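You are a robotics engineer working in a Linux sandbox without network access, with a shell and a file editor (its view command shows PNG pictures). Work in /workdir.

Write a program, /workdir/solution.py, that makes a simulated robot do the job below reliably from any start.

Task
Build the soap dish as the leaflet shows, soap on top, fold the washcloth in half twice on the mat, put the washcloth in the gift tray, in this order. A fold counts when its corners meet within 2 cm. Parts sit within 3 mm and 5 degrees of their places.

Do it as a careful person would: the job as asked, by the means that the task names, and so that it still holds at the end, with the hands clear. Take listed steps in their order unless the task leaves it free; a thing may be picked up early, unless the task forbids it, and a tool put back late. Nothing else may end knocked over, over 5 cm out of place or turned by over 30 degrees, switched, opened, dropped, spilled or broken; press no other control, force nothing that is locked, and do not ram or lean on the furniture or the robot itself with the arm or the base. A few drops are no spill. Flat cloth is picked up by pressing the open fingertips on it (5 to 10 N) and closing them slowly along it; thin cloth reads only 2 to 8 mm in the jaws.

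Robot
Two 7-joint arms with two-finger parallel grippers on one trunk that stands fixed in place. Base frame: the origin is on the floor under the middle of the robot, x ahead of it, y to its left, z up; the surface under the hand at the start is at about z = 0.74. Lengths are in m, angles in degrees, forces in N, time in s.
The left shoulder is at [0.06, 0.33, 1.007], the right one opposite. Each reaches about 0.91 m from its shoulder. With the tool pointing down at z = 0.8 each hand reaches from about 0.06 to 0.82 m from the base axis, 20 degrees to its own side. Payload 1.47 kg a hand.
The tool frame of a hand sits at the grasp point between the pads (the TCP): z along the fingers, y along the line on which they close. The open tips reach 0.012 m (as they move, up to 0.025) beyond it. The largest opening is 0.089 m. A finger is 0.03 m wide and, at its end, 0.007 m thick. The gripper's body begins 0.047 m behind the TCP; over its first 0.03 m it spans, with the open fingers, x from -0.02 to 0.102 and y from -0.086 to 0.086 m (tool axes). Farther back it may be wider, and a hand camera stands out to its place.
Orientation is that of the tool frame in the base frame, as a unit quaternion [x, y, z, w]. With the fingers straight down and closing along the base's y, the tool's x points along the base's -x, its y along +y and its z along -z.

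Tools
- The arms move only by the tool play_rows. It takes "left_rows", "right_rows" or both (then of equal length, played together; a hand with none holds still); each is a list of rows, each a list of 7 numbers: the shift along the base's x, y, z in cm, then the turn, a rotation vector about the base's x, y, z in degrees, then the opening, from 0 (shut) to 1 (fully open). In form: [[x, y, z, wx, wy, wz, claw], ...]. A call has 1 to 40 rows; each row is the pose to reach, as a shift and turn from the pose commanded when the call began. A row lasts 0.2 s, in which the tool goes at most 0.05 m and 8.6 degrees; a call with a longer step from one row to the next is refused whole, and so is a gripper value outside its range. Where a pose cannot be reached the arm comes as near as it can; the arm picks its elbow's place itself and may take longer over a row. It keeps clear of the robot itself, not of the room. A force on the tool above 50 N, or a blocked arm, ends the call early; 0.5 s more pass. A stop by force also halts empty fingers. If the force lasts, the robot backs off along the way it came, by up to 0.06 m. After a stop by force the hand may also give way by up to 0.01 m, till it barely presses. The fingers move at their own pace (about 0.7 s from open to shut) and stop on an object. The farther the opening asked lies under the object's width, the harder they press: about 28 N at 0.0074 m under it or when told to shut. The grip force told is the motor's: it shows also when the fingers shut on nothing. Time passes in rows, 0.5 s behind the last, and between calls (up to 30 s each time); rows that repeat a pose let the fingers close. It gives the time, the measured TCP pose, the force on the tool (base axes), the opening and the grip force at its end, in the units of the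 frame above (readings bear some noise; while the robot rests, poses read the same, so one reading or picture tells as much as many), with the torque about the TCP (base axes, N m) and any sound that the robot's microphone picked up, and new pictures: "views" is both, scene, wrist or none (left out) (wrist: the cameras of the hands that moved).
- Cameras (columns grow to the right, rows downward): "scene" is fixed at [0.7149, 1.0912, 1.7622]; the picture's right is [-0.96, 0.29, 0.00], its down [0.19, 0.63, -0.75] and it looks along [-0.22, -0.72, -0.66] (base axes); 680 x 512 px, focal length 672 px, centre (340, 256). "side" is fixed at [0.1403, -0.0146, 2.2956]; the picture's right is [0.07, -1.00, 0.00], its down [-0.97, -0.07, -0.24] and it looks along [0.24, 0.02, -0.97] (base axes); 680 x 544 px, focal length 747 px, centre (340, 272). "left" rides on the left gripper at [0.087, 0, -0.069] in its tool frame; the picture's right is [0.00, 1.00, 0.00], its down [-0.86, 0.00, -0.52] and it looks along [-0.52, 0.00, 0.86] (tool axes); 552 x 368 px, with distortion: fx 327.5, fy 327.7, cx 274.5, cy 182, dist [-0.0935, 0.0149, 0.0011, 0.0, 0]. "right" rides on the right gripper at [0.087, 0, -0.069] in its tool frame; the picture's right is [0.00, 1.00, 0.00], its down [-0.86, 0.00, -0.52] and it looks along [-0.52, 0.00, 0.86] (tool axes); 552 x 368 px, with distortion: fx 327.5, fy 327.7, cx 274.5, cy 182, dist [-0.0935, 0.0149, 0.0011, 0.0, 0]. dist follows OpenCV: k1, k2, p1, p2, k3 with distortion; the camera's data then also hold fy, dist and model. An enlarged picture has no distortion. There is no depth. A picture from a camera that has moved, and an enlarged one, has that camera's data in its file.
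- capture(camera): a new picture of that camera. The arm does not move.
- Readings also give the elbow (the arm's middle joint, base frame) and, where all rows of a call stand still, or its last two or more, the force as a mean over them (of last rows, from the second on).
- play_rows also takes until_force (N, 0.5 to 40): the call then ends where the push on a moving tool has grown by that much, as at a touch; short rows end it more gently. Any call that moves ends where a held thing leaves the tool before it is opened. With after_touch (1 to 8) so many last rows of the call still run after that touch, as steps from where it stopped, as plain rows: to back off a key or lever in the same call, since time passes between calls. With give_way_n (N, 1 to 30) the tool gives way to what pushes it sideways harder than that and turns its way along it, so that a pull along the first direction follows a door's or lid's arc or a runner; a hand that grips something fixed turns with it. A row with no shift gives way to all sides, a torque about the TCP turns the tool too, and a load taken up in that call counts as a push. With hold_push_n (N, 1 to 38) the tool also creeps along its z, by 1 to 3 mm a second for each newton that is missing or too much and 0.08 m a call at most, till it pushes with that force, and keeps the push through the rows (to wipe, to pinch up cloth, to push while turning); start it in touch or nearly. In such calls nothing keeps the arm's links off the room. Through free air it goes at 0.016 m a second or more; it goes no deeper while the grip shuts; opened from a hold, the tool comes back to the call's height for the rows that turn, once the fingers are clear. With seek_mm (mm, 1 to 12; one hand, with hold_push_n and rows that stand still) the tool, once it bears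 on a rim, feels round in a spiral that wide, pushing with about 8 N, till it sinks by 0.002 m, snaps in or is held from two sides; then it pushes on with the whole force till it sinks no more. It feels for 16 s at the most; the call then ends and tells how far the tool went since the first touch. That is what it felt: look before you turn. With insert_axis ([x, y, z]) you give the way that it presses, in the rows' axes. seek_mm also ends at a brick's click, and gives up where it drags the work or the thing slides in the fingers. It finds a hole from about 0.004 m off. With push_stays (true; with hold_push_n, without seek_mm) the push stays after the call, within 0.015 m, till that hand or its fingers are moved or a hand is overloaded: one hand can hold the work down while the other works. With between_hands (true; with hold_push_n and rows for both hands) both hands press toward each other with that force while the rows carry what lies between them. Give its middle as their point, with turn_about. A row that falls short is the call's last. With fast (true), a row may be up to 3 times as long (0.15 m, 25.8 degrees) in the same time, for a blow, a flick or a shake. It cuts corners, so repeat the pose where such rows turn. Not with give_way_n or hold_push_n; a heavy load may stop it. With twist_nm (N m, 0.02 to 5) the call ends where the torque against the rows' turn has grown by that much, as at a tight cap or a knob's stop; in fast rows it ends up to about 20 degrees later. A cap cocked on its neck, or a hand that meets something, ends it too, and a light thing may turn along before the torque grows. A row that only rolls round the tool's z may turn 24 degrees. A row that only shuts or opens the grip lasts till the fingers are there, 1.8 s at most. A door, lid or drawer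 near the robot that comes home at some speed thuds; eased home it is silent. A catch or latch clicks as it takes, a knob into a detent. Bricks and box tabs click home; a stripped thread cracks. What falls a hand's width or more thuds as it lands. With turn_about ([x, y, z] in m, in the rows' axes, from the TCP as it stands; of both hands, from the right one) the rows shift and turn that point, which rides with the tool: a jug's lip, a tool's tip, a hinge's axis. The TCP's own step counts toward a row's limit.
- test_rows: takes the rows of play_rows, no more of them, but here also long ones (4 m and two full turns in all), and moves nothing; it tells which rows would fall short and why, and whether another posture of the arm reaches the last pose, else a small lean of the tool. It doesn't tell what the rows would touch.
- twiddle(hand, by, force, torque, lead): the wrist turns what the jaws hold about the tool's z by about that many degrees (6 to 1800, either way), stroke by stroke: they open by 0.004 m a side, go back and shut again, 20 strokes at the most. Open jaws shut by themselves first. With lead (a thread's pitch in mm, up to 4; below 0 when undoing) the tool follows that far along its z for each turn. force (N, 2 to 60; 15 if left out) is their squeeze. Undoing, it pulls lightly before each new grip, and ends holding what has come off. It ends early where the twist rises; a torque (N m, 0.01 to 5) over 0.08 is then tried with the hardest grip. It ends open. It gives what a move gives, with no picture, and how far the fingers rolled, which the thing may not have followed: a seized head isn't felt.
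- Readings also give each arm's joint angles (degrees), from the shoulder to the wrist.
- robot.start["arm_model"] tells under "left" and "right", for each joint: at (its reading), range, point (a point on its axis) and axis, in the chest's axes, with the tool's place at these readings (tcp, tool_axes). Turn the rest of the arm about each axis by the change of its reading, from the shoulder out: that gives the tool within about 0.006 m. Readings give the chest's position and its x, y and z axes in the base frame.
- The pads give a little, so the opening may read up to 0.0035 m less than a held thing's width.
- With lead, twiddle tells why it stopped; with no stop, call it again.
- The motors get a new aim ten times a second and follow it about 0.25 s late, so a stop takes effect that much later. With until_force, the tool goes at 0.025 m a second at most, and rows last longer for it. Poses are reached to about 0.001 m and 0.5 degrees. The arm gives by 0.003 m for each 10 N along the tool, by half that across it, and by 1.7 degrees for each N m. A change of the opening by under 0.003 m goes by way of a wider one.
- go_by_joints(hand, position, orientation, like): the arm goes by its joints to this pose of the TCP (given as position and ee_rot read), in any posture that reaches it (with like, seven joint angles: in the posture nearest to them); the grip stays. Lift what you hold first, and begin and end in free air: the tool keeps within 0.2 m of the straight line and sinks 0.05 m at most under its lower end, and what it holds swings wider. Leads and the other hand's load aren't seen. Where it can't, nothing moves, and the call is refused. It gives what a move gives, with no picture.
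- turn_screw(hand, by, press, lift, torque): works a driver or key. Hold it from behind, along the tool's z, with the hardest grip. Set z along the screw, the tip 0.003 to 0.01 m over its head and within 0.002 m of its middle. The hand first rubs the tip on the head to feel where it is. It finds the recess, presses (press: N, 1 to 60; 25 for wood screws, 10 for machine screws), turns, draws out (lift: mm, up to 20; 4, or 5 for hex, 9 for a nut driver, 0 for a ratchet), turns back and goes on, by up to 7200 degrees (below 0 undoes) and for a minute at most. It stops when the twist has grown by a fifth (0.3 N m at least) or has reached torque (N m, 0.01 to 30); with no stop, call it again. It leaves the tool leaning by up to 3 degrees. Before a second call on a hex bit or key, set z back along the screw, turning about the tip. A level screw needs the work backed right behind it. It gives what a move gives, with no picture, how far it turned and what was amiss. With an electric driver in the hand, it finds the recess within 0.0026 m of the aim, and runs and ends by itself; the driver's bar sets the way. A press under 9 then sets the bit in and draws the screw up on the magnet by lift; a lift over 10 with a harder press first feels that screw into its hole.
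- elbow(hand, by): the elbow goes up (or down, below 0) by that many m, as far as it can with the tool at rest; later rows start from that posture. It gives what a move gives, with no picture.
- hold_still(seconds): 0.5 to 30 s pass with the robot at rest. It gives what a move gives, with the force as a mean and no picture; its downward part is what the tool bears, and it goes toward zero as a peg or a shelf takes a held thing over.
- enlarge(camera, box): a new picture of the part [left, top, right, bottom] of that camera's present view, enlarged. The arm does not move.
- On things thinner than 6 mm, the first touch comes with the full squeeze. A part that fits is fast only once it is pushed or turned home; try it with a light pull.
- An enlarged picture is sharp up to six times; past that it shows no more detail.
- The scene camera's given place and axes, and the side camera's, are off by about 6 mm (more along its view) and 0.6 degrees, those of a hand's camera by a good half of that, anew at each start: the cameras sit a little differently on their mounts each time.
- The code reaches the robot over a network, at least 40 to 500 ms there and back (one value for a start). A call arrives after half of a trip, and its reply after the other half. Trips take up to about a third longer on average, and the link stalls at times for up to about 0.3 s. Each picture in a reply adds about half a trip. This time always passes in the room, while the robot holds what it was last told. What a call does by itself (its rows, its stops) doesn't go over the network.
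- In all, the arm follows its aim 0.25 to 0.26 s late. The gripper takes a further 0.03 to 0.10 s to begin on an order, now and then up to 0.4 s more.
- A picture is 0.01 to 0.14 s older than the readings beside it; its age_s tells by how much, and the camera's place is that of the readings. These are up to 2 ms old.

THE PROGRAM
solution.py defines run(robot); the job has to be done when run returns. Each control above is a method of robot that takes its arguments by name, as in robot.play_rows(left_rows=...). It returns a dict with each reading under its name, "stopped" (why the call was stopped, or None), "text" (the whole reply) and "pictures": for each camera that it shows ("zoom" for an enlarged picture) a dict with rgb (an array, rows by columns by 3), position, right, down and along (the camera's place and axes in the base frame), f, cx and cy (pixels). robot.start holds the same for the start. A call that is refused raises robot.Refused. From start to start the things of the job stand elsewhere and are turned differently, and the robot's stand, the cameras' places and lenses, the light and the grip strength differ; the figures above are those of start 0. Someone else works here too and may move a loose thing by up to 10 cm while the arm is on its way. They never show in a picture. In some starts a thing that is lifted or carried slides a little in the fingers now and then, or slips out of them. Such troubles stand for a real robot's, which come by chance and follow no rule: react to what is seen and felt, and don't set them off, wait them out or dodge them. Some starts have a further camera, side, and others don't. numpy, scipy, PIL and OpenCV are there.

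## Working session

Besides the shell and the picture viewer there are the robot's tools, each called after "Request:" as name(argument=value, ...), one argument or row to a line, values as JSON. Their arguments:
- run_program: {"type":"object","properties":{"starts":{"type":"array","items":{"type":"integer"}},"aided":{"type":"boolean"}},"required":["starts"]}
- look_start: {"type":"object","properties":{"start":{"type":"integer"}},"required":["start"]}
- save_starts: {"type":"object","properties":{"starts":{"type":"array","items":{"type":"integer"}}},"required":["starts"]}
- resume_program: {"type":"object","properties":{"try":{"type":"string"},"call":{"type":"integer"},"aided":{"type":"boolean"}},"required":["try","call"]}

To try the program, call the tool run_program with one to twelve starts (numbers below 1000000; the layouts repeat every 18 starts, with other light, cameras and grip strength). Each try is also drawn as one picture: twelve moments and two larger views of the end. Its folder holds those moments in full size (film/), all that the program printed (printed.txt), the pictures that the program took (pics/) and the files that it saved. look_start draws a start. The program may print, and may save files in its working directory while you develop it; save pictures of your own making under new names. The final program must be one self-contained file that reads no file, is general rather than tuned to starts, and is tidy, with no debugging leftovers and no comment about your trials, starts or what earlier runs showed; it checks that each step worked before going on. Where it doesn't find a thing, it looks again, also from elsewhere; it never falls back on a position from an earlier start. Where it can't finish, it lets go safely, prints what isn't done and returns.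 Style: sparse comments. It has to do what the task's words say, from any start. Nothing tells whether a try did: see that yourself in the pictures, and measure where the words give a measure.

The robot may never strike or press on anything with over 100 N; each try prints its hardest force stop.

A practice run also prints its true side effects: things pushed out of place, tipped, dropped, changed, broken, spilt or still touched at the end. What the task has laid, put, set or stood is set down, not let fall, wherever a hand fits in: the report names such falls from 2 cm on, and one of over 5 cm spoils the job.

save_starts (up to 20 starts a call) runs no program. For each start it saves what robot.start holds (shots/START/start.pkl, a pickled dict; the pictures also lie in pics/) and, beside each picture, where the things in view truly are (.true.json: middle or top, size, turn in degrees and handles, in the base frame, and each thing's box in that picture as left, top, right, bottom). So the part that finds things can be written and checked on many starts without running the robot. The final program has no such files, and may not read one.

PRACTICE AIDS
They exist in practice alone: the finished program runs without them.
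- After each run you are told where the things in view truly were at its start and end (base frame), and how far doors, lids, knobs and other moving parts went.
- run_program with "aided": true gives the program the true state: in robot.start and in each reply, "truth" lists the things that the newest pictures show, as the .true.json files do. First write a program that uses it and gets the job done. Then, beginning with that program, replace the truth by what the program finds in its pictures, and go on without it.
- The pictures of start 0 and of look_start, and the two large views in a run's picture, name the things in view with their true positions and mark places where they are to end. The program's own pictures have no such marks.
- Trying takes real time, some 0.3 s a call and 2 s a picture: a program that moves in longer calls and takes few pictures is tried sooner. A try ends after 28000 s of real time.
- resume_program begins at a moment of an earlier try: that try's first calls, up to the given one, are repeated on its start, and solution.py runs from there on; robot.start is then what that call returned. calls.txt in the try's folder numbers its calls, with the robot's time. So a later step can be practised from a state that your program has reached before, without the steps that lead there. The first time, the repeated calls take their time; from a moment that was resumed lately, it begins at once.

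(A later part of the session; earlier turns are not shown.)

```bash
cd /workdir && cat src/00_head.py src/10_motion.py src/20_camera.py
```

```text
"""Builds the slatted soap dish, folds the washcloth twice on the mat and lays it in the gift tray."""
import itertools
import math
from dataclasses import dataclass, replace

import cv2
import numpy as np
from scipy import ndimage, optimize
from scipy.spatial.transform import Rotation

HANDS = ("left", "right")
SIDE = {"left": 1, "right": -1}
SHOULDER = {"left": np.array([0.06, 0.33, 1.007]), "right": np.array([0.06, -0.33, 1.007])}
MAX_OPEN = 0.089
TOOL_DOWN = Rotation.from_quat([0, 1, 0, 0])
UP = np.array([0.0, 0.0, 1.0])


class Failed(Exception):
    pass


def unit(v):
    v = np.asarray(v, float)
    return v / (np.linalg.norm(v) + 1e-12)


def dist(a, b):
    return float(np.linalg.norm(np.asarray(a)[:2] - np.asarray(b)[:2]))


def heading(deg):
    return np.array([math.cos(math.radians(deg)), math.sin(math.radians(deg))])


def bearing(v):
    return math.degrees(math.atan2(v[1], v[0]))


def wrap(deg, period=360):
    return (deg + period / 2) % period - period / 2


def perp(v):
    return np.array([-v[1], v[0]])


def at(xy, z):
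    return np.array([xy[0], xy[1], z], float)
# ---------------------------------------------------------------- motion

def tip_length(width):
    """How far the fingertips reach beyond the TCP at this opening."""
    return math.sqrt(0.055 ** 2 - (width / 2 - 0.0082) ** 2) - 0.030


@dataclass
class Pose:
    """A TCP pose. At yaw 0 the camera is on the robot's side; lean tips the fingers that way, in degrees."""
    p: np.ndarray
    yaw: float
    lean: tuple = (0.0, 0.0)
    width: float = None

    @property
    def rot(self):
        swing = Rotation.from_rotvec([self.lean[1], -self.lean[0], 0], degrees=True)
        return swing * Rotation.from_euler("z", self.yaw, degrees=True) * TOOL_DOWN

    @property
    def axes(self):
        return self.rot.as_matrix()

    def shifted(self, d, **changes):
        return replace(self, p=self.p + np.asarray(d, float), **changes)

    def raised(self, dz, **changes):
        return self.shifted(UP * dz, **changes)

    def level(self, z, **changes):
        return replace(self, p=at(self.p, z), **changes)

    @staticmethod
    def of(p, rot):
        z = rot.apply(UP)
        lean = unit(z[:2]) * math.degrees(math.acos(np.clip(-z[2], -1, 1)))
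        swing = Rotation.from_rotvec([lean[1], -lean[0], 0], degrees=True)
        return Pose(np.array(p, float), bearing(-(swing.inv() * rot).apply([1, 0, 0])), tuple(lean))


def azimuth(hand, p):
    return bearing(np.asarray(p)[:2] - SHOULDER[hand][:2])


def wrist_turn(hand, pose):
    """0 to 360; the last joint's stops lie near both ends."""
    return (pose.yaw - azimuth(hand, pose.p)) % 360


def stretch(hand, pose):
    """Distance from shoulder to wrist; the arm is straight at 0.649."""
    z = pose.axes[:, 2]
    flange = pose.p - 0.247 * z - SHOULDER[hand]
    return float(np.linalg.norm(flange - 0.076 * unit(flange - z * (flange @ z))))


def within_reach(hand, pose, toward=None, most=40):
    """The pose leaned outward (or along toward) just enough to be reached, with its fingertips in place."""
    out = unit(pose.p[:2] - SHOULDER[hand][:2])
    if toward is not None:
        out = unit(toward) * np.sign(np.dot(toward, out))
    tip = pose.p + 0.025 * pose.axes[:, 2]
    for angle in range(0, most + 1, 2):
        leaned = replace(pose, lean=tuple(np.add(pose.lean, out * angle)))
        leaned.p = tip - 0.025 * leaned.axes[:, 2]
        if stretch(hand, leaned) < 0.634:
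            return leaned
    return None


class Arms:
    def __init__(self, robot):
        self.robot = robot
        self.last = robot.start
        self.width = {h: min(self.opening(h), MAX_OPEN) for h in HANDS}
        self.aim = {h: self.pose(h) for h in HANDS}

    def call(self, name, **args):
        reply = getattr(self.robot, name)(**args)
        if "left_position" in reply:
            self.last = reply
        return reply

    def pose(self, hand):
        pose = Pose.of(self.last[hand + "_position"], Rotation.from_quat(self.last[hand + "_ee_rot"]))
        return replace(pose, width=self.width[hand])

    def opening(self, hand):
        return self.last[hand + "_grip_width"]

    def force(self, hand):
        return np.array(self.last.get(hand + "_mean force", self.last[hand + "_force"]))

    def _unwound(self, hand, poses):
        """The present aim and the given poses, with yaws that do not turn over the last joint's stops."""
        now = replace(self.aim[hand], width=self.width[hand])
        turn = 180 + SIDE[hand] * self.last[hand + "_joint angles"][6]
        offset = wrap(turn - wrist_turn(hand, now))
        path = [replace(now, yaw=turn - offset + azimuth(hand, now.p))]
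        for pose in poses:
            step = wrap(pose.yaw - path[-1].yaw)
            turn = path[-1].yaw + step - azimuth(hand, pose.p) + offset
            if abs(step) > 25 and not 8 < turn < 352:
                step -= 360 * np.sign(turn - 180)
            path.append(replace(pose, yaw=path[-1].yaw + step,
                                width=path[-1].width if pose.width is None else pose.width))
        return path

    def _steps(self, paths, step, turn):
        """Cuts the paths into rows; hands that move together pass their waypoints together."""
        paths = {h: self._unwound(h, poses) for h, poses in paths.items()}
        out = {h: [] for h in paths}
        for i in range(1, len(next(iter(paths.values())))):
            n = 1
            for path in paths.values():
                a, b = path[i - 1], path[i]
                angle = abs(b.yaw - a.yaw) + dist(a.lean, b.lean)
                n = max(n, math.ceil(np.linalg.norm(b.p - a.p) / step), math.ceil(angle / turn))
            for h, path in paths.items():
                a, b = path[i - 1], path[i]
                for t in np.arange(1, n + 1) / n:
                    out[h].append(Pose(a.p + t * (b.p - a.p), a.yaw + t * (b.yaw - a.yaw),
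                                       tuple(np.add(a.lean, t * np.subtract(b.lean, a.lean))),
                                       a.width + t * (b.width - a.width)))
        return out

    def _rows(self, hand, poses):
        now = self.aim[hand]
        back = now.rot.inv()
        return [[*map(float, (q.p - now.p) * 100), *map(float, (q.rot * back).as_rotvec(degrees=True)),
                 float(np.clip(q.width / MAX_OPEN, 0, 1))] for q in poses]

    def play(self, steps, **options):
        count = len(next(iter(steps.values())))
        for part in np.array_split(np.arange(count), math.ceil(count / 40)):
            rows = {h + "_rows": self._rows(h, [poses[i] for i in part]) for h, poses in steps.items()}
            reply = self.call("play_rows", **rows, **options)
            for h, poses in steps.items():
                self.aim[h] = poses[part[-1]]
                self.width[h] = self.aim[h].width
                if reply["stopped"] or "hold_push_n" in options or not self.arrived(h):
                    self.aim[h] = self.pose(h)
            if reply["stopped"]:
                break
        return reply

    def arrived(self, hand, goal=None, within=0.009):
        now, goal = self.pose(hand), goal or self.aim[hand]
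        return np.linalg.norm(now.p - goal.p) < within and (now.rot * goal.rot.inv()).magnitude() < 6 * within

    def raise_elbow(self, hand):
        """Brings the elbow back up where it has swung to one side, sooner if that is outward."""
        pose = self.pose(hand)
        line = unit(pose.p - 0.247 * pose.axes[:, 2] - SHOULDER[hand])
        elbow, up = (unit(v - line * (v @ line)) for v in (self.last[hand + "_elbow"] - SHOULDER[hand], UP))
        outward = -SIDE[hand] * math.degrees(math.atan2(np.cross(up, elbow) @ line, elbow @ up))
        if not -25 < outward < 14:
            self.call("elbow", hand=hand, by=0.15)
            note("elbow", hand, outward, self.last[hand + "_joint angles"])  # DEV

    def move(self, hand, *poses, **options):
        return self.move_all({hand: poses}, **options)

    def move_all(self, paths, step=0.04, turn=7.5, **options):
        return self.play(self._steps(paths, step, turn), **options)

    def can_follow(self, paths):
        steps = self._steps(paths, 0.15, 45)
        text = self.call("test_rows", **{h + "_rows": self._rows(h, q) for h, q in steps.items()})["text"]
        return "fall short" not in text

    def grip(self, widths, rows=1, **options):
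        return self.move_all({h: [replace(self.aim[h], width=w)] * rows for h, w in widths.items()}, **options)

    def settle(self, hand, goal, within=0.0004, tries=4):
        """Takes out the arm's play by small steps."""
        for _ in range(tries):
            now = self.pose(hand)
            if np.linalg.norm((goal.p - now.p) * [1, 1, 0.4]) < within and (goal.rot * now.rot.inv()).magnitude() < within * 15:
                break
            self.close_in(hand, goal)

    def close_in(self, hand, goal, **options):
        now, aim = self.pose(hand), self.aim[hand]
        return self.move(hand, Pose.of(aim.p + 0.85 * (goal.p - now.p), goal.rot * now.rot.inv() * aim.rot), **options)
# ---------------------------------------------------------------- pictures

CAMERA_AT = np.array([0.087, 0.0, -0.069])
CAMERA_TILT = 31.2


class View:
    """A picture with its camera; mount is the correction (shift, turn) to the camera's stated place."""

    def __init__(self, picture, mount, cast, width):
        self.rgb = np.ascontiguousarray(picture["rgb"])
        self.stated = np.array(picture["position"], float), Rotation.from_matrix(
            np.array([picture["right"], picture["down"], picture["along"]], float).T).as_matrix()
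        self.k = np.array([[picture["f"], 0, picture["cx"]], [0, picture.get("fy", picture["f"]), picture["cy"]], [0, 0, 1]])
        self.dist = np.array(picture.get("dist", np.zeros(5)), float)
        self.log = cv2.GaussianBlur(np.log(self.rgb.astype(np.float32) + 25), (0, 0), 0.6)
        self.remount(mount)
        self.clear = np.ones(self.rgb.shape[:2], np.uint8)
        self._mask_fingers(width)
        smooth = cv2.GaussianBlur(self.rgb.astype(np.float32), (0, 0), 0.7)
        red, yellow = np.moveaxis(chroma(smooth) - cast, -1, 0)
        self.warm = ramp(red + yellow, 0.1, 0.24) * ramp(red, -0.1, -0.04) * ramp(smooth[..., 0], 30, 50)
        self.green = ramp(yellow - red, 0.14, 0.28) * ramp(-red, 0.07, 0.14) * ramp(smooth[..., 1], 15, 30)
        self.bright = ramp(smooth[..., 1], 115, 165)

    def remount(self, mount):
        origin, axes = self.stated
        self.origin = origin + axes @ mount[:3]
        self.axes = axes @ Rotation.from_rotvec(mount[3:]).as_matrix()

    def _mask_fingers(self, width):
        turn = Rotation.from_euler("y", -CAMERA_TILT, degrees=True).apply([[0, 1, 0], [-1, 0, 0], [0, 0, 1]])
        for side in (-1, 1):
            for near, far, thick in ((tip_length(width) + 0.002, -0.018, 0.012), (-0.018, -0.04, 0.03)):
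                box = np.array(list(itertools.product((-0.018, 0.018), side * (width / 2 + np.array([-0.003, thick])), (near, far))))
                px = self._pixels((box - CAMERA_AT) @ turn.T)
                cv2.fillConvexPoly(self.clear, cv2.convexHull(px.astype(np.int32)), 0)

    def _pixels(self, q):
        depth = np.maximum(q[..., 2], 1e-3)
        x, y = np.clip(q[..., 0] / depth, -2, 2), np.clip(q[..., 1] / depth, -2, 2)
        k1, k2, p1, p2, k3 = self.dist
        r = x * x + y * y
        s = 1 + r * (k1 + r * (k2 + r * k3))
        u = x * s + 2 * p1 * x * y + p2 * (r + 2 * x * x)
        v = y * s + p1 * (r + 2 * y * y) + 2 * p2 * x * y
        return np.stack([self.k[0, 0] * u + self.k[0, 2], self.k[1, 1] * v + self.k[1, 2]], -1) - 0.5

    def project(self, points):
        return self._pixels((np.asarray(points, float) - self.origin) @ self.axes)

    def on_plane(self, pixels, z):
        flat = cv2.undistortPoints(np.reshape(pixels, (-1, 1, 2)) + 0.5, self.k, self.dist)[:, 0]
        rays = np.c_[flat, np.ones(len(flat))] @ self.axes.T
        return self.origin + rays * ((z - self.origin[2]) / rays[:, 2:])

    def sample(self, image, pixels):
        px = np.asarray(pixels, np.float32)
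        return cv2.remap(image, px[..., 0], px[..., 1], cv2.INTER_LINEAR, borderValue=0)

    def sees(self, points, margin=3):
        u, v = np.moveaxis(np.rint(self.project(points)).astype(int), -1, 0)
        rows, cols = self.clear.shape
        inside = (u >= margin) & (u < cols - margin) & (v >= margin) & (v < rows - margin)
        return inside & (self.clear[np.clip(v, 0, rows - 1), np.clip(u, 0, cols - 1)] > 0)


class Plan:
    """A view drawn on a level plane; columns run along x, rows along y."""

    def __init__(self, view, centre, half, z, cell=0.001):
        self.view, self.cell, self.z = view, cell, z
        half = np.broadcast_to(half, 2)
        self.corner = np.asarray(centre)[:2] - half
        x, y = np.meshgrid(*(self.corner[i] + cell * np.arange(int(2 * half[i] / cell)) for i in range(2)))
        self.points = np.stack([x, y, np.full_like(x, z)], -1)
        self.pixels = view.project(self.points)
        self.seen = view.sees(self.points)
        self.warm, self.green, bright = (self.sample(image) for image in (view.warm, view.green, view.bright))
        grey = np.maximum(self.seen - self.warm - self.green, 0)
        self.pale, self.dark = grey * bright, grey * (1 - bright)

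    def sample(self, image):
        return self.view.sample(np.float32(image), self.pixels) * self.seen

    def xy(self, cells):
        return self.corner + np.asarray(cells, float) * self.cell

    def cells(self, xy):
        return (np.asarray(xy)[..., :2] - self.corner) / self.cell


def chroma(rgb):
    """Logs of red over green and of green over blue."""
    log = np.log(rgb.astype(np.float32) + 2)
    return log[..., :2] - log[..., 1:]


def cast_of(rgb):
    """The chroma that this camera gives to grey."""
    rgb = cv2.blur(rgb, (5, 5))[::3, ::3].reshape(-1, 3)
    tints, cast = chroma(rgb[(rgb.max(1) < 250) & (rgb[:, 1] > 50)]), np.array([0, 0.03])
    for radius in (0.2, 0.12, 0.09, 0.09):
        near = tints[np.linalg.norm(tints - cast, axis=1) < radius]
        cast = np.median(near, 0) if len(near) else cast
    return cast


def ramp(x, low, high):
    return np.clip((x - low) / (high - low), 0, 1).astype(np.float32)


def viewing_pose(hand, target, height, turn=180, aside=(0, 0)):
    """A pose whose camera looks down on the target, as steeply as the arm's reach allows."""
    az = azimuth(hand, target)
    for back in np.arange(0, 0.4, 0.02):
        eye = at(np.asarray(target)[:2] + aside - back * heading(az), target[2] + height)
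        sight = unit(target - eye)
        up = at(-heading(az + turn), 0)
        up = unit(up - sight * (up @ sight))
        axes = Rotation.from_matrix(np.array([up, np.cross(sight, up), sight]).T) * Rotation.from_euler(
            "y", CAMERA_TILT - 8, degrees=True)
        pose = Pose.of(eye - axes.apply(CAMERA_AT), axes)
        if stretch(hand, pose) < 0.62:
            break
    return pose
```

```bash
cd /workdir && cat src/60_cloth.py
```

```text
# ---------------------------------------------------------------- the washcloth

CLOTH = 0.298
LAYER = 0.006
PINCH_WIDTH, PINCH_INSET = 0.04, 0.015
HANG_Z = 1.06


def tip_pose(xy, z, yaw, lean=(0, 0), width=None):
    """The pose that puts the shut fingertips there."""
    pose = Pose(at(xy, z), yaw, tuple(lean), width)
    return pose.shifted(-0.025 * pose.axes[:, 2])


def astride(inner, out, span, slope, yaw):
    """The pose with one fingertip at inner and the other span farther out, slope degrees higher."""
    y = at(out * math.cos(math.radians(slope)), math.sin(math.radians(slope)))
    x = at(-heading(yaw), 0)
    z = np.cross(x, y) * -np.sign(np.cross(x, y)[2])
    rot = Rotation.from_matrix(np.array([x, np.cross(z, x), z]).T)
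    return replace(Pose.of(inner + y * span / 2 - z * tip_length(span), rot), width=span)


def edge_grasp(edge, out, yaw, depth, rise, gap, pushed, draw=0.0):
    """One finger holds the cloth down; the other comes along the ground and turns the edge up between them."""
    slope = -math.degrees(math.atan2(rise, max(pushed, 0.022)))

    def pose(drawn, span, angle=None):
        angle = -math.degrees(math.atan2(rise, max(span, 0.022))) if angle is None else angle
        return astride(edge + at(-out * (depth + drawn), rise), out, span, angle, yaw)

    wide = depth + draw + gap
    return ([pose(drawn, wide) for drawn in np.linspace(0, draw, 4 if draw else 1)]
            + [pose(draw, span) for span in np.linspace(wide, pushed, 4)[1:]]
            + [pose(draw, pushed * (1 - t), slope + (30 - slope) * t) for t in (0.25, 0.5, 0.75, 0.98)])


class ClothFolder(DishBuilder):
    def __init__(self, robot):
        super().__init__(robot)
        self.cloth_at = None

    def look_at_cloth(self, z=0.745, height=0.5):
        places = [self.mat.point(0, y) for y in (0.3, 0, -0.3, 0.45)]
        target = places.pop(0) if self.cloth_at is None else self.cloth_at
        for _ in range(7):
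            hand = "left" if target[1] > -0.15 else "right"
            outline = Outline.find(self.look(hand, target, height), target, 0.4, z, self.mat)
            if outline and outline.whole:
                self.cloth_at = outline.centre
                note("cloth", round(outline.area / CLOTH ** 2, 3), outline.box(), outline.box().size, outline.corners, cloth_truth())  # DEV
                return outline
            if outline:
                target, height = outline.centre, min(height + 0.05, 0.56)
            elif places:
                target = places.pop(0)
        raise Failed("the washcloth is nowhere to be seen")

    def corner_near(self, view, corner, z=None):
        outline = Outline.find(view, corner.p, 0.09, z or corner.p[2], self.mat)
        found = outline and outline.nearest(corner.p, 0.025)
        note("corner", corner, found)  # DEV
        if not found:
            raise Failed("the washcloth is not where it was")
        return found

    def has_cloth(self, *hands):
        if any(self.opening(hand) < 0.0012 for hand in hands):
            raise Failed("the washcloth slipped out of the fingers")

    def draw(self, paths, **options):
        """Moves hands that hold the cloth."""
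        reply = self.move_all(paths, **options)
        self.has_cloth(*paths)
        if not all(self.arrived(hand, path[-1], 0.025) for hand, path in paths.items()):
            note("draw", reply["stopped"], [(self.pose(h), p[-1], self.last[h + "_joint angles"]) for h, p in paths.items()])  # DEV
            raise Failed("an arm was held up with the washcloth")
        return reply

    def pinch_pose(self, hand, point, yaw):
        for turn, pitch in sorted(itertools.product((0, -15, 15, -30, 30), PITCHES), key=lambda q: abs(q[0]) + abs(q[1])):
            pose = grip_pose(Spot(at(point, MAT_Z + 0.003), 0), yaw + turn, pitch, 0, PINCH_WIDTH)
            if self.feasible(hand, pose) and self.feasible(hand, pose.level(CRUISE)):
                return pose
        return None

    def corner_pose(self, hand, corner, side):
        return self.pinch_pose(hand, corner.point(-PINCH_INSET), corner.yaw + 90 * side)

    def pinch(self, poses):
        self.move_all({hand: [pose.raised(0.03), pose.raised(0.012)] for hand, pose in poses.items()}, step=0.03)
        for hand, pose in poses.items():
            self.lower(hand, pose.raised(-0.012), 5)
        self.move_all({hand: [replace(self.aim[hand], width=w) for w in np.linspace(PINCH_WIDTH, 0, 6)[1:]] for hand in poses}, hold_push_n=7)
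        note("pinched", [(self.pose(h), self.opening(h)) for h in poses])  # DEV
        self.has_cloth(*poses)

    def pinch_corners(self, corners, sides):
        poses = {hand: self.corner_pose(hand, corner, sides[hand]) for hand, corner in corners.items()}
        reply = self.travel({hand: pose.raised(0.1) for hand, pose in poses.items()}, views="wrist")
        poses = {hand: self.corner_pose(hand, self.corner_near(self.view(hand, reply), corner), sides[hand]) or poses[hand]
                 for hand, corner in corners.items()}
        self.pinch(poses)

    def leave_corners(self, outs):
        """Lets the corners down and opens the fingers outward over them."""
        for hand in outs:
            self.lower(hand, self.aim[hand].raised(-0.02), 4)
        self.move_all({hand: [self.aim[hand].shifted(at(out * w / 2, 0.001 - w / 25), width=w) for w in (0.015, 0.03, 0.045)]
                       + [self.aim[hand].shifted(at(out * 0.024, 0.06), width=0.045)] for hand, out in outs.items()}, step=0.02)

    def lane(self):
        """The y at which the open cloth lies nearest to the mat's middle, clear of the tray."""
        grid = np.array(list(itertools.product(np.linspace(-0.22, 0.14, 10), np.linspace(-0.15, 0.15, 7))))
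        return next(y for y in np.arange(max(self.mat.p[1], -0.14), 1, 0.01)
                    if self.tray.outside(grid + [self.mat.p[0], y], TRAY).min() > 0.03)

    def drag_corner(self, outline):
        """Draws a corner out of the heap, to where both hands reach the cloth."""
        goal = np.array([self.mat.p[0] - 0.08, self.lane() - 0.06])
        ways = [(corner.score - dist(corner.p, SHOULDER[hand]) + (corner.p[:2] - outline.centre) @ unit(goal - outline.centre), hand, corner, side)
                for corner in outline.corners for hand in HANDS for side in (1, -1) if self.corner_pose(hand, corner, side)
                and 40 < (corner.yaw + 90 * side - azimuth(hand, corner.p)) % 360 < 320]
        if not ways:
            raise Failed("the washcloth is out of reach")
        _, hand, corner, side = max(ways, key=lambda way: way[0])
        self.pinch_corners({hand: corner}, {hand: side})
        start, out = self.aim[hand], heading(corner.yaw)
        middle = start.p[:2] + 0.05 * out
        middle[0] = max(middle[0], self.mat.p[0] - 0.15)
        yaw = start.yaw + np.clip(wrap(bearing(goal - middle) - corner.yaw), -60, 60)
        yaw = azimuth(hand, goal) + np.clip(wrist_turn(hand, start) + yaw - start.yaw + azimuth(hand, start.p) - azimuth(hand, goal), 30, 330)
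        self.draw({hand: [start.raised(0.04), within_reach(hand, tip_pose(middle, 0.82, start.yaw)),
                          within_reach(hand, tip_pose(goal, 0.78, yaw)), within_reach(hand, tip_pose(goal, 0.758, yaw))]}, step=0.03)
        self.leave_corners({hand: heading(yaw - 90 * side)})
        self.cloth_at = goal + 0.15 * unit(outline.centre - goal)

    def best_pair(self, outline):
        """Two corners that seem to share an edge, one for each hand, and the side on which each camera rides."""
        best = (1.3, None, None)
        for left, right in itertools.permutations(outline.corners, 2):
            line = left.p[:2] - right.p[:2]
            side = int(np.sign(perp(line) @ (left.p[:2] - outline.centre)))
            edge = outline.between(*(left, right)[::side])
            detour = len(edge) * 0.001 - np.linalg.norm(line)
            merit = (left.score + right.score - 6 * detour - 4 * abs(len(edge) * 0.001 - CLOTH)
                     + 0.2 * side + 0.5 * (unit(line)[1] - 1))
            if merit > best[0] and 0.15 < np.linalg.norm(line) < CLOTH + 0.025:
                corners, sides = {"left": left, "right": right}, {hand: SIDE[hand] * side for hand in HANDS}
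                if all(self.corner_pose(hand, corners[hand], sides[hand]) for hand in HANDS):
                    best = (merit, corners, sides)
        note("pair", best)  # DEV
        return best[1:]

    def abreast(self, place, along, z, half, turn=90):
        """Both hands' poses with the fingertips half to each side of the place's x axis, the cameras outside."""
        poses = {}
        for hand in HANDS:
            xy = place.point(along, SIDE[hand] * half)
            yaw = azimuth(hand, xy) + np.clip(place.yaw + 180 + SIDE[hand] * turn - azimuth(hand, xy), 24, 336)
            poses[hand] = within_reach(hand, tip_pose(xy, z, yaw))
        return poses

    def draw_both(self, *stations, **options):
        return self.draw({hand: [station[hand] for station in stations] for hand in HANDS}, **options)

    def spread_out(self, corners, sides):
        """Hangs the cloth from two corners, pulls that edge straight and draws the cloth over the table's near edge."""
        self.pinch_corners(corners, sides)
        edge = Spot(np.array([self.mat.p[0] - 0.22, self.lane(), TABLE_Z]), 0)
        half = dist(*(self.pose(hand).p for hand in HANDS)) / 2 - 0.01
        self.draw_both({hand: self.aim[hand].raised(0.08) for hand in HANDS}, self.abreast(edge, 0.05, HANG_Z, half),
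                       *[self.abreast(edge, -0.05, HANG_Z, half)] * 2, step=0.035)
        for _ in range(3):
            wide = self.abreast(edge, -0.05, HANG_Z, CLOTH / 2)
            reply = self.move_all({hand: [wide[hand]] for hand in HANDS}, step=0.002, until_force=2.5)
            half = dist(*(self.pose(hand).p for hand in HANDS)) / 2
            note("taut", half, [self.force(h) for h in HANDS], [self.opening(h) for h in HANDS])  # DEV
            if not reply["stopped"] or self.force("right")[1] - self.force("left")[1] > 2:
                break
        half, end = half - 0.002, CLOTH + 0.035
        self.draw_both(self.abreast(edge, -0.05, 0.86, half), self.abreast(edge, 0.05, 0.81, half),
                       self.abreast(edge, end - 0.04, 0.785, half, 120), self.abreast(edge, end, 0.758, half, 135), step=0.025)
        self.leave_corners({hand: heading(self.aim[hand].yaw + 90 * SIDE[hand]) for hand in HANDS})
        self.cloth_at = edge.point(end - CLOTH / 2)

    def four_corners(self, outline, yaw):
        """Near left, near right, far right and far left, as seen along yaw."""
        box = outline.box()
        turn = wrap(box.yaw - yaw, 90)
        size = box.size if abs(wrap(box.yaw - yaw - turn, 180)) < 45 else box.size[::-1]
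        box = replace(box, yaw=yaw + turn)
        corners = [outline.nearest(box.point(*xy), 0.045) for xy in np.roll(rectangle(size), -1, 0)]
        return corners if all(corners) else None

    def open_square(self, outline):
        """The cloth's corners if it lies open and flat."""
        corners = self.four_corners(outline, 0)
        if not corners:
            return None
        sides = [dist(corners[i - 1].p, corners[i].p) for i in range(4)]
        note("square", np.round(sides, 3))  # DEV
        return corners if min(sides) > CLOTH - 0.022 and outline.area > 0.93 * CLOTH ** 2 else None

    def unfold(self):
        for _ in range(6):
            outline = self.look_at_cloth()
            square = self.open_square(outline)
            if square:
                return square
            corners, sides = self.best_pair(outline)
            if corners:
                self.spread_out(corners, sides)
            else:
                self.drag_corner(outline)
        raise Failed("the washcloth does not come to lie flat")

    def clears_tray(self, pose):
        wide = 0.06 + 0.3 * pose.width
        body = [(x, y, -0.047) for x, y in itertools.product((-0.02, 0.02), np.linspace(-wide, wide, 7))] + [(0.06, 0, -0.047), (0.1, 0, -0.047)]
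        tips = [(x, y * (pose.width / 2 + 0.008), 0.022) for x, y in itertools.product((-0.015, 0.015), (-1, 1))]
        points = pose.p + np.array(body + tips) @ pose.axes.T
        top = np.where(self.dish.outside(points, SOAP) < 0.02, 0.803, np.where(self.tray.outside(points, TRAY) < 0.008, 0.777, 0))
        return (points[:, 2] > top).all()

    def hand_for(self, poses):
        able = [hand for hand in HANDS if all(self.feasible(hand, pose) and self.clears_tray(pose) for pose in poses)]
        return min(able, key=lambda hand: max(stretch(hand, pose) for pose in poses), default=None)

    def folding_place(self):
        """Where the once folded cloth is to lie, its x pointing to the fold, and to which side it is then folded."""
        cells = np.array(list(itertools.product(np.linspace(-1, 1, 7) * CLOTH / 4, np.linspace(-1, 1, 14) * CLOTH / 2, [0])))
        ways = []
        for yaw, x, y in itertools.product((0, -15, 15, -30, 30), np.arange(-0.13, 0.09, 0.02), np.arange(0, 0.35, 0.01)):
            place = Spot(self.mat.point(x, y), yaw)
            points = place.p + cells @ place.frame[1].T
            swept = np.r_[points, points - at(0.05 * heading(yaw), 0)]
            if self.tray.outside(swept, TRAY).min() > 0.015 and on_table(self.mat, points, 0.01).all():
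                off = ramp(self.mat.outside(points, MAT), -0.012, 0.012)
                ways += [(off.mean() + 2 * off[side * cells[:, 1] > 0].mean() + abs(yaw) / 600 + 0.2 * math.hypot(x + 0.07, y)
                          + 0.002 * (side != VARIANT["side"]), place, side) for side in (1, -1)]
        for cost, place, side in sorted(ways, key=lambda way: way[0]):
            hands = self.abreast(place, CLOTH / 4, 0.75, CLOTH / 2 - 0.02)
            start, goal = (place.point(-CLOTH / 4, end * CLOTH / 2) for end in (-side, side))
            if (all(pose and not any(pose.lean) for pose in hands.values()) and self.hand_for(sum(self.flip(start, goal, side), []))
                    and self.hand_for(self.stack_grasp(goal, heading(place.yaw + 135 * side), side))):
                note("place", place, side, cost)  # DEV
                return place, side
        raise Failed("there is no room to fold the washcloth")

    def first_fold(self, square, place):
        """Lifts the cloth by the middles of its side edges and lays the two hanging halves down together."""
        ends = {"left": (square[0], square[3]), "right": (square[1], square[2])}

        def poses():
            found = {}
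            for hand, (near, far) in ends.items():
                along = unit(far.p - near.p)[:2]
                middle = (near.p + far.p)[:2] / 2 - SIDE[hand] * 0.02 * perp(along)
                found[hand] = self.pinch_pose(hand, middle, bearing(along) - 90 * SIDE[hand])
            if not all(found.values()):
                raise Failed("the washcloth's edges are out of reach")
            return found

        reply = self.travel({hand: pose.raised(0.16) for hand, pose in poses().items()}, views="wrist")
        for hand in HANDS:
            view = self.view(hand, reply)
            ends[hand] = [self.corner_near(view, corner) for corner in ends[hand]]
        note("ends", ends, cloth_truth())  # DEV
        self.pinch(poses())
        half, end = dist(*(self.pose(hand).p for hand in HANDS)) / 2, CLOTH / 4 - 0.003
        self.draw_both({hand: self.aim[hand].level(0.916) for hand in HANDS}, *[self.abreast(place, end - 0.2, 0.891, half)] * 3, step=0.02)
        self.draw_both(*(self.abreast(place, end - back, z, half) for back, z in ((0.12, 0.849), (0.01, 0.755), (0, 0.75))), step=0.015)
        self.grip({hand: 0.03 for hand in HANDS})
        self.move_all({hand: [self.aim[hand].raised(0.06)] for hand in HANDS})
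        self.cloth_at = place.p

    def grasp_edge(self, hand, path, above):
        self.move(hand, path[0].raised(above + 0.02), path[0].raised(above), path[0].raised(above), step=0.025)
        self.settle(hand, path[0].raised(above), 0.0007, 2)
        self.lower(hand, self.aim[hand].raised(-above - 0.01), 5)
        off = self.aim[hand].p - path[0].p
        note("edge touch", off * 1000, self.force(hand), np.array(self.last[hand + "_ft_torque"]) @ self.pose(hand).axes)  # DEV
        self.move(hand, *[pose.shifted(off) for pose in path[1:]], replace(path[-1].shifted(off), width=0), turn=8, hold_push_n=6, views="wrist")
        note("edge grasp", self.opening(hand), in_tool(self, hand))  # DEV
        self.has_cloth(hand)

    def flip(self, corner, goal, side):
        """Poses to take the two layers near that corner, to carry them over to the goal and to leave them there."""
        way = unit(goal - corner)[:2]
        start, yaw, length = corner[:2] - side * VARIANT["inset"] * perp(way), bearing(way) + 90 * side, dist(goal, corner)
        end = length - 0.012

        def pose(u, height, width=0.0):
            return tip_pose(start + way * u, 0.754 + height, yaw, way * np.interp(u, [0.03, 0.08, 0.2], [0, 10, -35]), width)

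        arc = [pose(u, min(0.8 * math.sqrt(u * (length - u)), 0.9 * (end - u) + 0.012)) for u in np.linspace(0.03, end, 14)]
        away = [pose(end, 0.014, 0.012), pose(end + 0.01, 0.015, 0.016), pose(end + 0.035, 0.024, 0.016), pose(end + 0.04, 0.07, 0.016)]
        return edge_grasp(at(start, self.floor_under(start - 0.01 * way)), -way, yaw, VARIANT["depth"], 0.005, 0.007, 0.018, draw=VARIANT["draw"]), arc, away

    def second_fold(self, corners, side):
        """Turns one end over onto the other, toward that side."""
        goal, corner = corners[:2][::side]
        grasp, arc, away = self.flip(corner.p, goal.p, side)
        hand = self.hand_for(grasp + arc)
        if not hand:
            raise Failed("the washcloth's end is out of reach")
        corner = self.corner_near(self.look_from(hand, grasp[0].shifted(at(-0.03 * heading(grasp[0].yaw + 180), 0.13))), corner)
        grasp, arc, away = self.flip(corner.p, goal.p, side)
        self.grasp_edge(hand, grasp, 0.012)
        self.draw({hand: arc[:9]}, step=0.025, views="wrist")
        self.draw({hand: arc[9:]}, step=0.02, views="wrist")
        self.move(hand, *away, step=0.012)
        self.cloth_at = np.mean([c.p for c in corners], 0)[:2] + unit(goal.p - corner.p)[:2] * CLOTH / 4

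    def stack_grasp(self, corner, out, side):
        ground = self.floor_under(corner[:2] + 0.01 * out)
        return edge_grasp(at(corner, ground), out, bearing(out) + 90 * side, 0.04, VARIANT["rise"], 0.016, 0.028)

    def lay_in_tray(self, corners, side):
        """Takes the four layers at their corner and draws them into the big compartment along its diagonal."""
        hand, corner, depth = "right", corners[side < 0], 0.04
        out = unit(corner.p - corners[2 + (side < 0)].p)[:2]
        self.locate_tray()
        bay = self.tray.point(BIG_BAY)[:2]
        way = max((heading(self.tray.yaw + 45 + 90 * k) for k in range(4)), key=lambda way: way @ (SHOULDER[hand][:2] - bay))
        corner = self.corner_near(self.look_from(hand, self.stack_grasp(corner.p, out, side)[0].raised(0.1)), corner)
        self.grasp_edge(hand, self.stack_grasp(corner.p, out, side), 0.025)
        hold, end, yaw = corner.p[:2] - out * depth, bay + way * (0.106 - depth), self.aim[hand].yaw
        self.draw({hand: [within_reach(hand, tip_pose(hold - out * back, z, yaw)) for back, z in ((0.01, 0.8), (0.05, 0.88), (0.08, 0.956))]}, step=0.025)
        path = [within_reach(hand, tip_pose(end + way * u, z, bearing(way) + 90 * side, -way * lean), most=40 - lean)
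                for u, z, lean in ((-0.23, 0.956, 0), (-0.15, 0.881, 15), (-0.02, 0.78, 30), (0, 0.766, 30))]
        self.draw({hand: path[:1] * 2}, step=0.03)
        self.draw({hand: path[1:]}, step=0.015, views="wrist")
        note("laid", in_tool(self, hand))  # DEV
        self.move(hand, *[path[-1].shifted(at(way * u, up), width=0.025) for u, up in ((0, 0.007), (0.025, 0.022), (0.04, 0.07))], step=0.012)
        self.cloth_at = bay
```

```bash
cd /workdir && cat src/35_outline.py src/40_workplace.py
```

```text
# ---------------------------------------------------------------- the cloth's outline

def resampled(line, spacing=0.001):
    closed = np.r_[line, line[:1]]
    length = np.r_[0, np.cumsum(np.linalg.norm(np.diff(closed, axis=0), axis=1))]
    return np.stack([np.interp(np.arange(0, length[-1], spacing), length, closed[:, i]) for i in range(2)], -1)


def smoothed(line, sigma):
    return ndimage.gaussian_filter1d(line, sigma, axis=0, mode="wrap")


def fit_line(points):
    """Its middle, its direction from first to last, and the points' scatter about it."""
    middle = points.mean(0)
    _, spread, axes = np.linalg.svd(points - middle, full_matrices=False)
    return middle, axes[0] * np.sign(axes[0] @ (points[-1] - points[0])), spread[1] / math.sqrt(len(points))


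class Outline:
    """The edge of the cloth in a view, taken to lie at height z: points a millimetre apart, anticlockwise."""

    def __init__(self, view, line, z):
        self.z = z
        self.points = resampled(smoothed(resampled(line), 1.5))
        self._snap(view)
        around = self.points[:, None] + 0.004 * np.array([heading(a) for a in range(0, 360, 60)])
        self.in_view = view.sees(np.insert(around, 2, z, axis=-1)).all(1)
        self.whole = self.in_view.mean() > 0.99
        moments = cv2.moments(np.float32(self.points))
        self.area = moments["m00"]
        self.centre = np.array([moments["m10"], moments["m01"]]) / self.area
        self.corners = self._corners()

    @staticmethod
    def find(view, centre, half, z, mat):
        plan = Plan(view, centre, half, z)
        mask = np.uint8((plan.green > 0.5) & (plan.points[..., 0] > mat.p[0] - 0.24))
        lines = cv2.findContours(cv2.morphologyEx(mask, cv2.MORPH_OPEN, disc(1)), cv2.RETR_EXTERNAL, cv2.CHAIN_APPROX_NONE)[0]
        line = max(lines, key=cv2.contourArea, default=None)
        if line is None or cv2.contourArea(line) < 600:
            return None
        return Outline(view, plan.xy(line[::int(np.sign(cv2.contourArea(line, True))), 0]), z)

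    def _snap(self, view):
        """Moves the points onto the steepest change of colour."""
        line = smoothed(self.points, 2)
        along = np.roll(line, -1, 0) - np.roll(line, 1, 0)
        out = along[:, ::-1] * [1, -1] / np.linalg.norm(along, axis=1, keepdims=True)
        pixel = np.linalg.norm(view.origin - at(line.mean(0), self.z)) / view.k[0, 0]
        steps = np.linspace(-3.5, 3.5, 29) * pixel
        probe = np.insert(self.points[:, None] + out[:, None] * steps[:, None], 2, self.z, axis=-1)
        colours = smoothed(view.sample(np.float32(view.rgb), view.project(probe)), 1.5)
        slope = np.linalg.norm(colours[:, 4:] - colours[:, :-4], axis=-1) ** 4 + 1e-6
        self.points = resampled(self.points + out * smoothed(slope @ steps[2:-2] / slope.sum(1), 1.5)[:, None])

    def _corners(self):
        """Spots that head outward; the score is high where two straight edges meet sharply at a right angle."""
        n = len(self.points)
        before, after = self.points - np.roll(self.points, 12, 0), np.roll(self.points, -12, 0) - self.points
        bend = np.degrees(np.arctan2(before[:, 0] * after[:, 1] - before[:, 1] * after[:, 0], (before * after).sum(1)))
        corners = []
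        for i in np.flatnonzero((bend == ndimage.maximum_filter1d(bend, 25, mode="wrap")) & (bend > 32)):
            if not self.in_view[np.arange(i - 14, i + 15) % n].all():
                continue
            (p, u, rough_p), (q, v, rough_q) = (fit_line(self.points[(i + np.arange(*span)) % n]) for span in ((-22, -3), (4, 23)))
            angle = abs(wrap(bearing(v) - bearing(u)))
            apex = p + u * np.linalg.lstsq(np.c_[u, -v], q - p, rcond=None)[0][0]
            blunt = dist(apex, self.points[i])
            score = (np.interp(angle, [30, 75, 110, 160], [0.1, 1, 1, 0.5]) * np.interp(blunt, [0.002, 0.006], [1, 0.35])
                     * np.interp(rough_p + rough_q, [0.0004, 0.0016], [1, 0.5]))
            corners.append(Spot(at(apex if blunt < 0.004 else self.points[i], self.z), bearing(u - v), float(score)))
        return corners

    def nearest(self, xy, within):
        near = [c for c in self.corners if dist(c.p, xy) < within]
        return min(near, key=lambda c: dist(c.p, xy) - within * c.score, default=None)

    def between(self, a, b):
        """The points from one corner on to the other."""
        i, j = (np.linalg.norm(self.points - c.p[:2], axis=1).argmin() for c in (a, b))
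        return np.roll(self.points, -i, 0)[:(j - i) % len(self.points) + 1]

    def box(self):
        """The smallest rectangle round it; its x lies along the shorter side."""
        centre, size, yaw = cv2.minAreaRect(np.float32(self.points * 1000))
        return Spot(at(np.array(centre) / 1000, self.z), wrap(yaw + 90 * (size[0] > size[1]), 180), size=tuple(sorted(np.array(size) / 1000)))
# ---------------------------------------------------------------- getting about and looking

CRUISE = 0.86
GRIPPER = np.array([[0.115, 0.03, -0.05], [0.115, -0.03, -0.05], [-0.02, 0.09, -0.047], [-0.02, -0.09, -0.047], [0, 0, 0.025]])


def other(hand):
    return HANDS[hand == "left"]


class Workplace(Arms):
    def __init__(self, robot):
        super().__init__(robot)
        self.mount = {h: np.zeros(6) for h in HANDS}
        self.cast = {}
        self.mat = self.tray = None

    def view(self, hand, reply=None):
        picture = (reply or self.call("capture", camera=hand))["pictures"][hand]
        if hand not in self.cast:
            self.cast[hand] = cast_of(picture["rgb"])
        return View(picture, self.mount[hand], self.cast[hand], self.opening(hand))

    def has_room(self, pose):
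        """Whether the hand keeps clear of the leaflet behind the mat and the shelf by the table's right corner."""
        x, y, z = (pose.p + GRIPPER @ pose.axes.T - self.mat.p).T
        leaflet = (x > 0.185 + 0.5 * z) & (np.abs(y) < 0.35) & (z < 0.29)
        return not (leaflet | (x < -0.24) & (y < -0.54)).any()

    def feasible(self, hand, pose):
        return (stretch(hand, pose) < 0.636 and 22 < wrist_turn(hand, pose) < 338
                and SIDE[hand] * pose.p[1] > -0.3 and self.has_room(pose))

    def parking(self, hand):
        aside = max(0.36, 0.42 + SIDE[hand] * self.mat.p[1])
        return Pose(np.array([0.38, SIDE[hand] * aside, 1.0]), 180 + SIDE[hand] * 10, width=MAX_OPEN)

    def travel(self, goals, **options):
        """Takes empty hands over everything on the table to these poses; an idle hand makes room."""
        for hand in HANDS:
            if hand not in goals and not self.arrived(hand, self.parking(hand), 0.03):
                self.travel_all({hand: self.parking(hand)})
        return self.travel_all(goals, **options)

    def travel_all(self, goals, **options):
        for attempt in range(3):
            paths = {}
            for hand, goal in goals.items():
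                self.raise_elbow(hand)
                now = self.aim[hand]
                floor = CRUISE if dist(now.p, goal.p) > 0.03 or abs(wrap(now.yaw - goal.yaw)) > 20 else 0
                paths[hand] = [now.level(max(now.p[2], floor), width=None), goal.level(max(goal.p[2], floor)), goal, goal]
            reply = self.move_all(paths, step=0.07, turn=20, fast=True, **options)
            short = [hand for hand, goal in goals.items() if not self.arrived(hand, goal, 0.03 if goal.p[2] > 0.9 else 0.009)]
            if not short:
                return reply
            note("short", short, reply["stopped"], [(self.pose(h), goals[h], self.last[h + "_joint angles"]) for h in short])  # DEV
            if reply["stopped"] and "left the tool" not in reply["stopped"]:
                self.move_all({hand: path[:1] for hand, path in paths.items()})
                break
            if attempt:
                for hand in short:
                    self.change_posture(hand, goals[hand])
        raise Failed(f"the {short[0]} arm does not get to {np.round(goals[short[0]].p, 2)}")

    def change_posture(self, hand, goal):
        self.move(hand, self.aim[hand].level(max(self.aim[hand].p[2], 0.93)))
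        goal = goal.level(max(goal.p[2], 0.93))
        try:
            self.call("go_by_joints", hand=hand, position=goal.p.tolist(), orientation=goal.rot.as_quat().tolist(),
                      like=[0, 10, 0, 110, 0, 55, SIDE[hand] * (wrist_turn(hand, goal) - 180)])
        except self.robot.Refused:
            return
        self.aim[hand] = self.pose(hand)

    def look_from(self, hand, pose):
        return self.view(hand, self.travel({hand: pose}, views="wrist"))

    def look(self, hand, target, height, turn=180, aside=(0, 0)):
        for lift in np.arange(0, 0.3, 0.04):
            pose = viewing_pose(hand, at(target, TABLE_Z), height + lift, turn, aside)
            if self.has_room(pose):
                break
        return self.look_from(hand, replace(pose, width=MAX_OPEN))

    def locate_mat(self):
        views = {h: [] for h in HANDS}
        for x, y, height in ((0.62, 0.22, 0.52), (0.7, 0.3, 0.56), (0.52, 0.3, 0.56)):
            poses = {h: viewing_pose(h, np.array([x, SIDE[h] * (y + 0.04), TABLE_Z]), height) for h in HANDS}
            reply = self.travel({h: replace(pose, width=MAX_OPEN) for h, pose in poses.items()}, views="wrist")
            for hand in HANDS:
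                views[hand].append(self.view(hand, reply))
            self.mat = find_mat(views["left"] + views["right"])
            if self.mat:
                return views
        raise Failed("the mat is nowhere to be seen")

    def locate_tray(self, views=()):
        """Finds the tray roughly, then from above its middle."""
        guess = find_tray(views, self.mat) if views else self.tray
        for offset in ((0, -0.3), (0.05, -0.1), (-0.05, -0.38), (0.1, -0.35), (0, 0.1)):
            for _ in range(2):
                target = guess.p if guess else self.mat.point(*offset)
                guess = find_tray([self.look("right", target, 0.42)], self.mat)
                note("tray", guess)  # DEV
                if not guess:
                    break
                if guess.score > 0.5 and dist(guess.p, target) < 0.07:
                    self.tray = guess
                    return
            guess = None
        raise Failed("the gift tray is nowhere to be seen")

    def round_views(self, hand, spot, z):
        """Pictures with the tool over the spot, a quarter turn apart."""
        poses = [within_reach(hand, Pose(at(spot.p, z), spot.yaw + 90 * k, width=MAX_OPEN)) for k in range(4)]
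        poses = sorted((p for p in poses if p and self.feasible(hand, p)), key=lambda p: wrist_turn(hand, p))
        return [self.look_from(hand, pose) for pose in poses]

    def calibrate(self, hand, views, shape, guess, height, span):
        """Finds how the camera sits on its mount, from views of one known shape."""
        singles = [fit_spot([v], shape, search_edges(v, shape, guess, span, np.arange(-6, 7, 1.5), np.linspace(-1, 1, 5) * height),
                            height / 2 + 1e-5)[0] for v in views]
        note("singles", singles)  # DEV
        good = [(v, s) for v, s in zip(views, singles) if s.score > 0.45]
        if len(good) < 2:
            return None
        views, singles = zip(*good)
        spot, mount = fit_spot(views, shape, replace(singles[0], p=at(singles[0].p, guess.p[2])), height / 8 + 1e-5,
                               with_mount=True, firsts=[s.frame for s in singles], reaches=(1.5, 1.5, 1.5))
        note("calibrated", hand, spot, np.round(mount * 1000, 1))  # DEV
        if spot.score < 0.4:
            return None
        self.mount[hand] = mount
        return spot

    def calibrate_left(self, views):
        for along, across in ((-0.175, 0.175), (0.1, 0.175)):
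            views = views + self.round_views("left", Spot(self.mat.point(along, across), self.mat.yaw), 0.88)
            mat = self.calibrate("left", views, MAT_RIM, self.mat, 0, 0.018)
            if mat:
                self.mat = mat
                return
        raise Failed("the left camera does not make out the mat's edges")

    def lower(self, hand, goal, force=6, step=0.004):
        """Goes there slowly; tells whether it touched something on the way."""
        for _ in range(4):
            start, rest = self.pose(hand).p, self.force(hand)
            reply = self.move(hand, goal, step=step, until_force=force)
            if not reply["stopped"]:
                return False
            if ("force" not in reply["stopped"] or np.linalg.norm(self.force(hand) - rest) > 0.45 * force
                    or np.linalg.norm(self.pose(hand).p - start) < 0.0007):
                break
        return True
```

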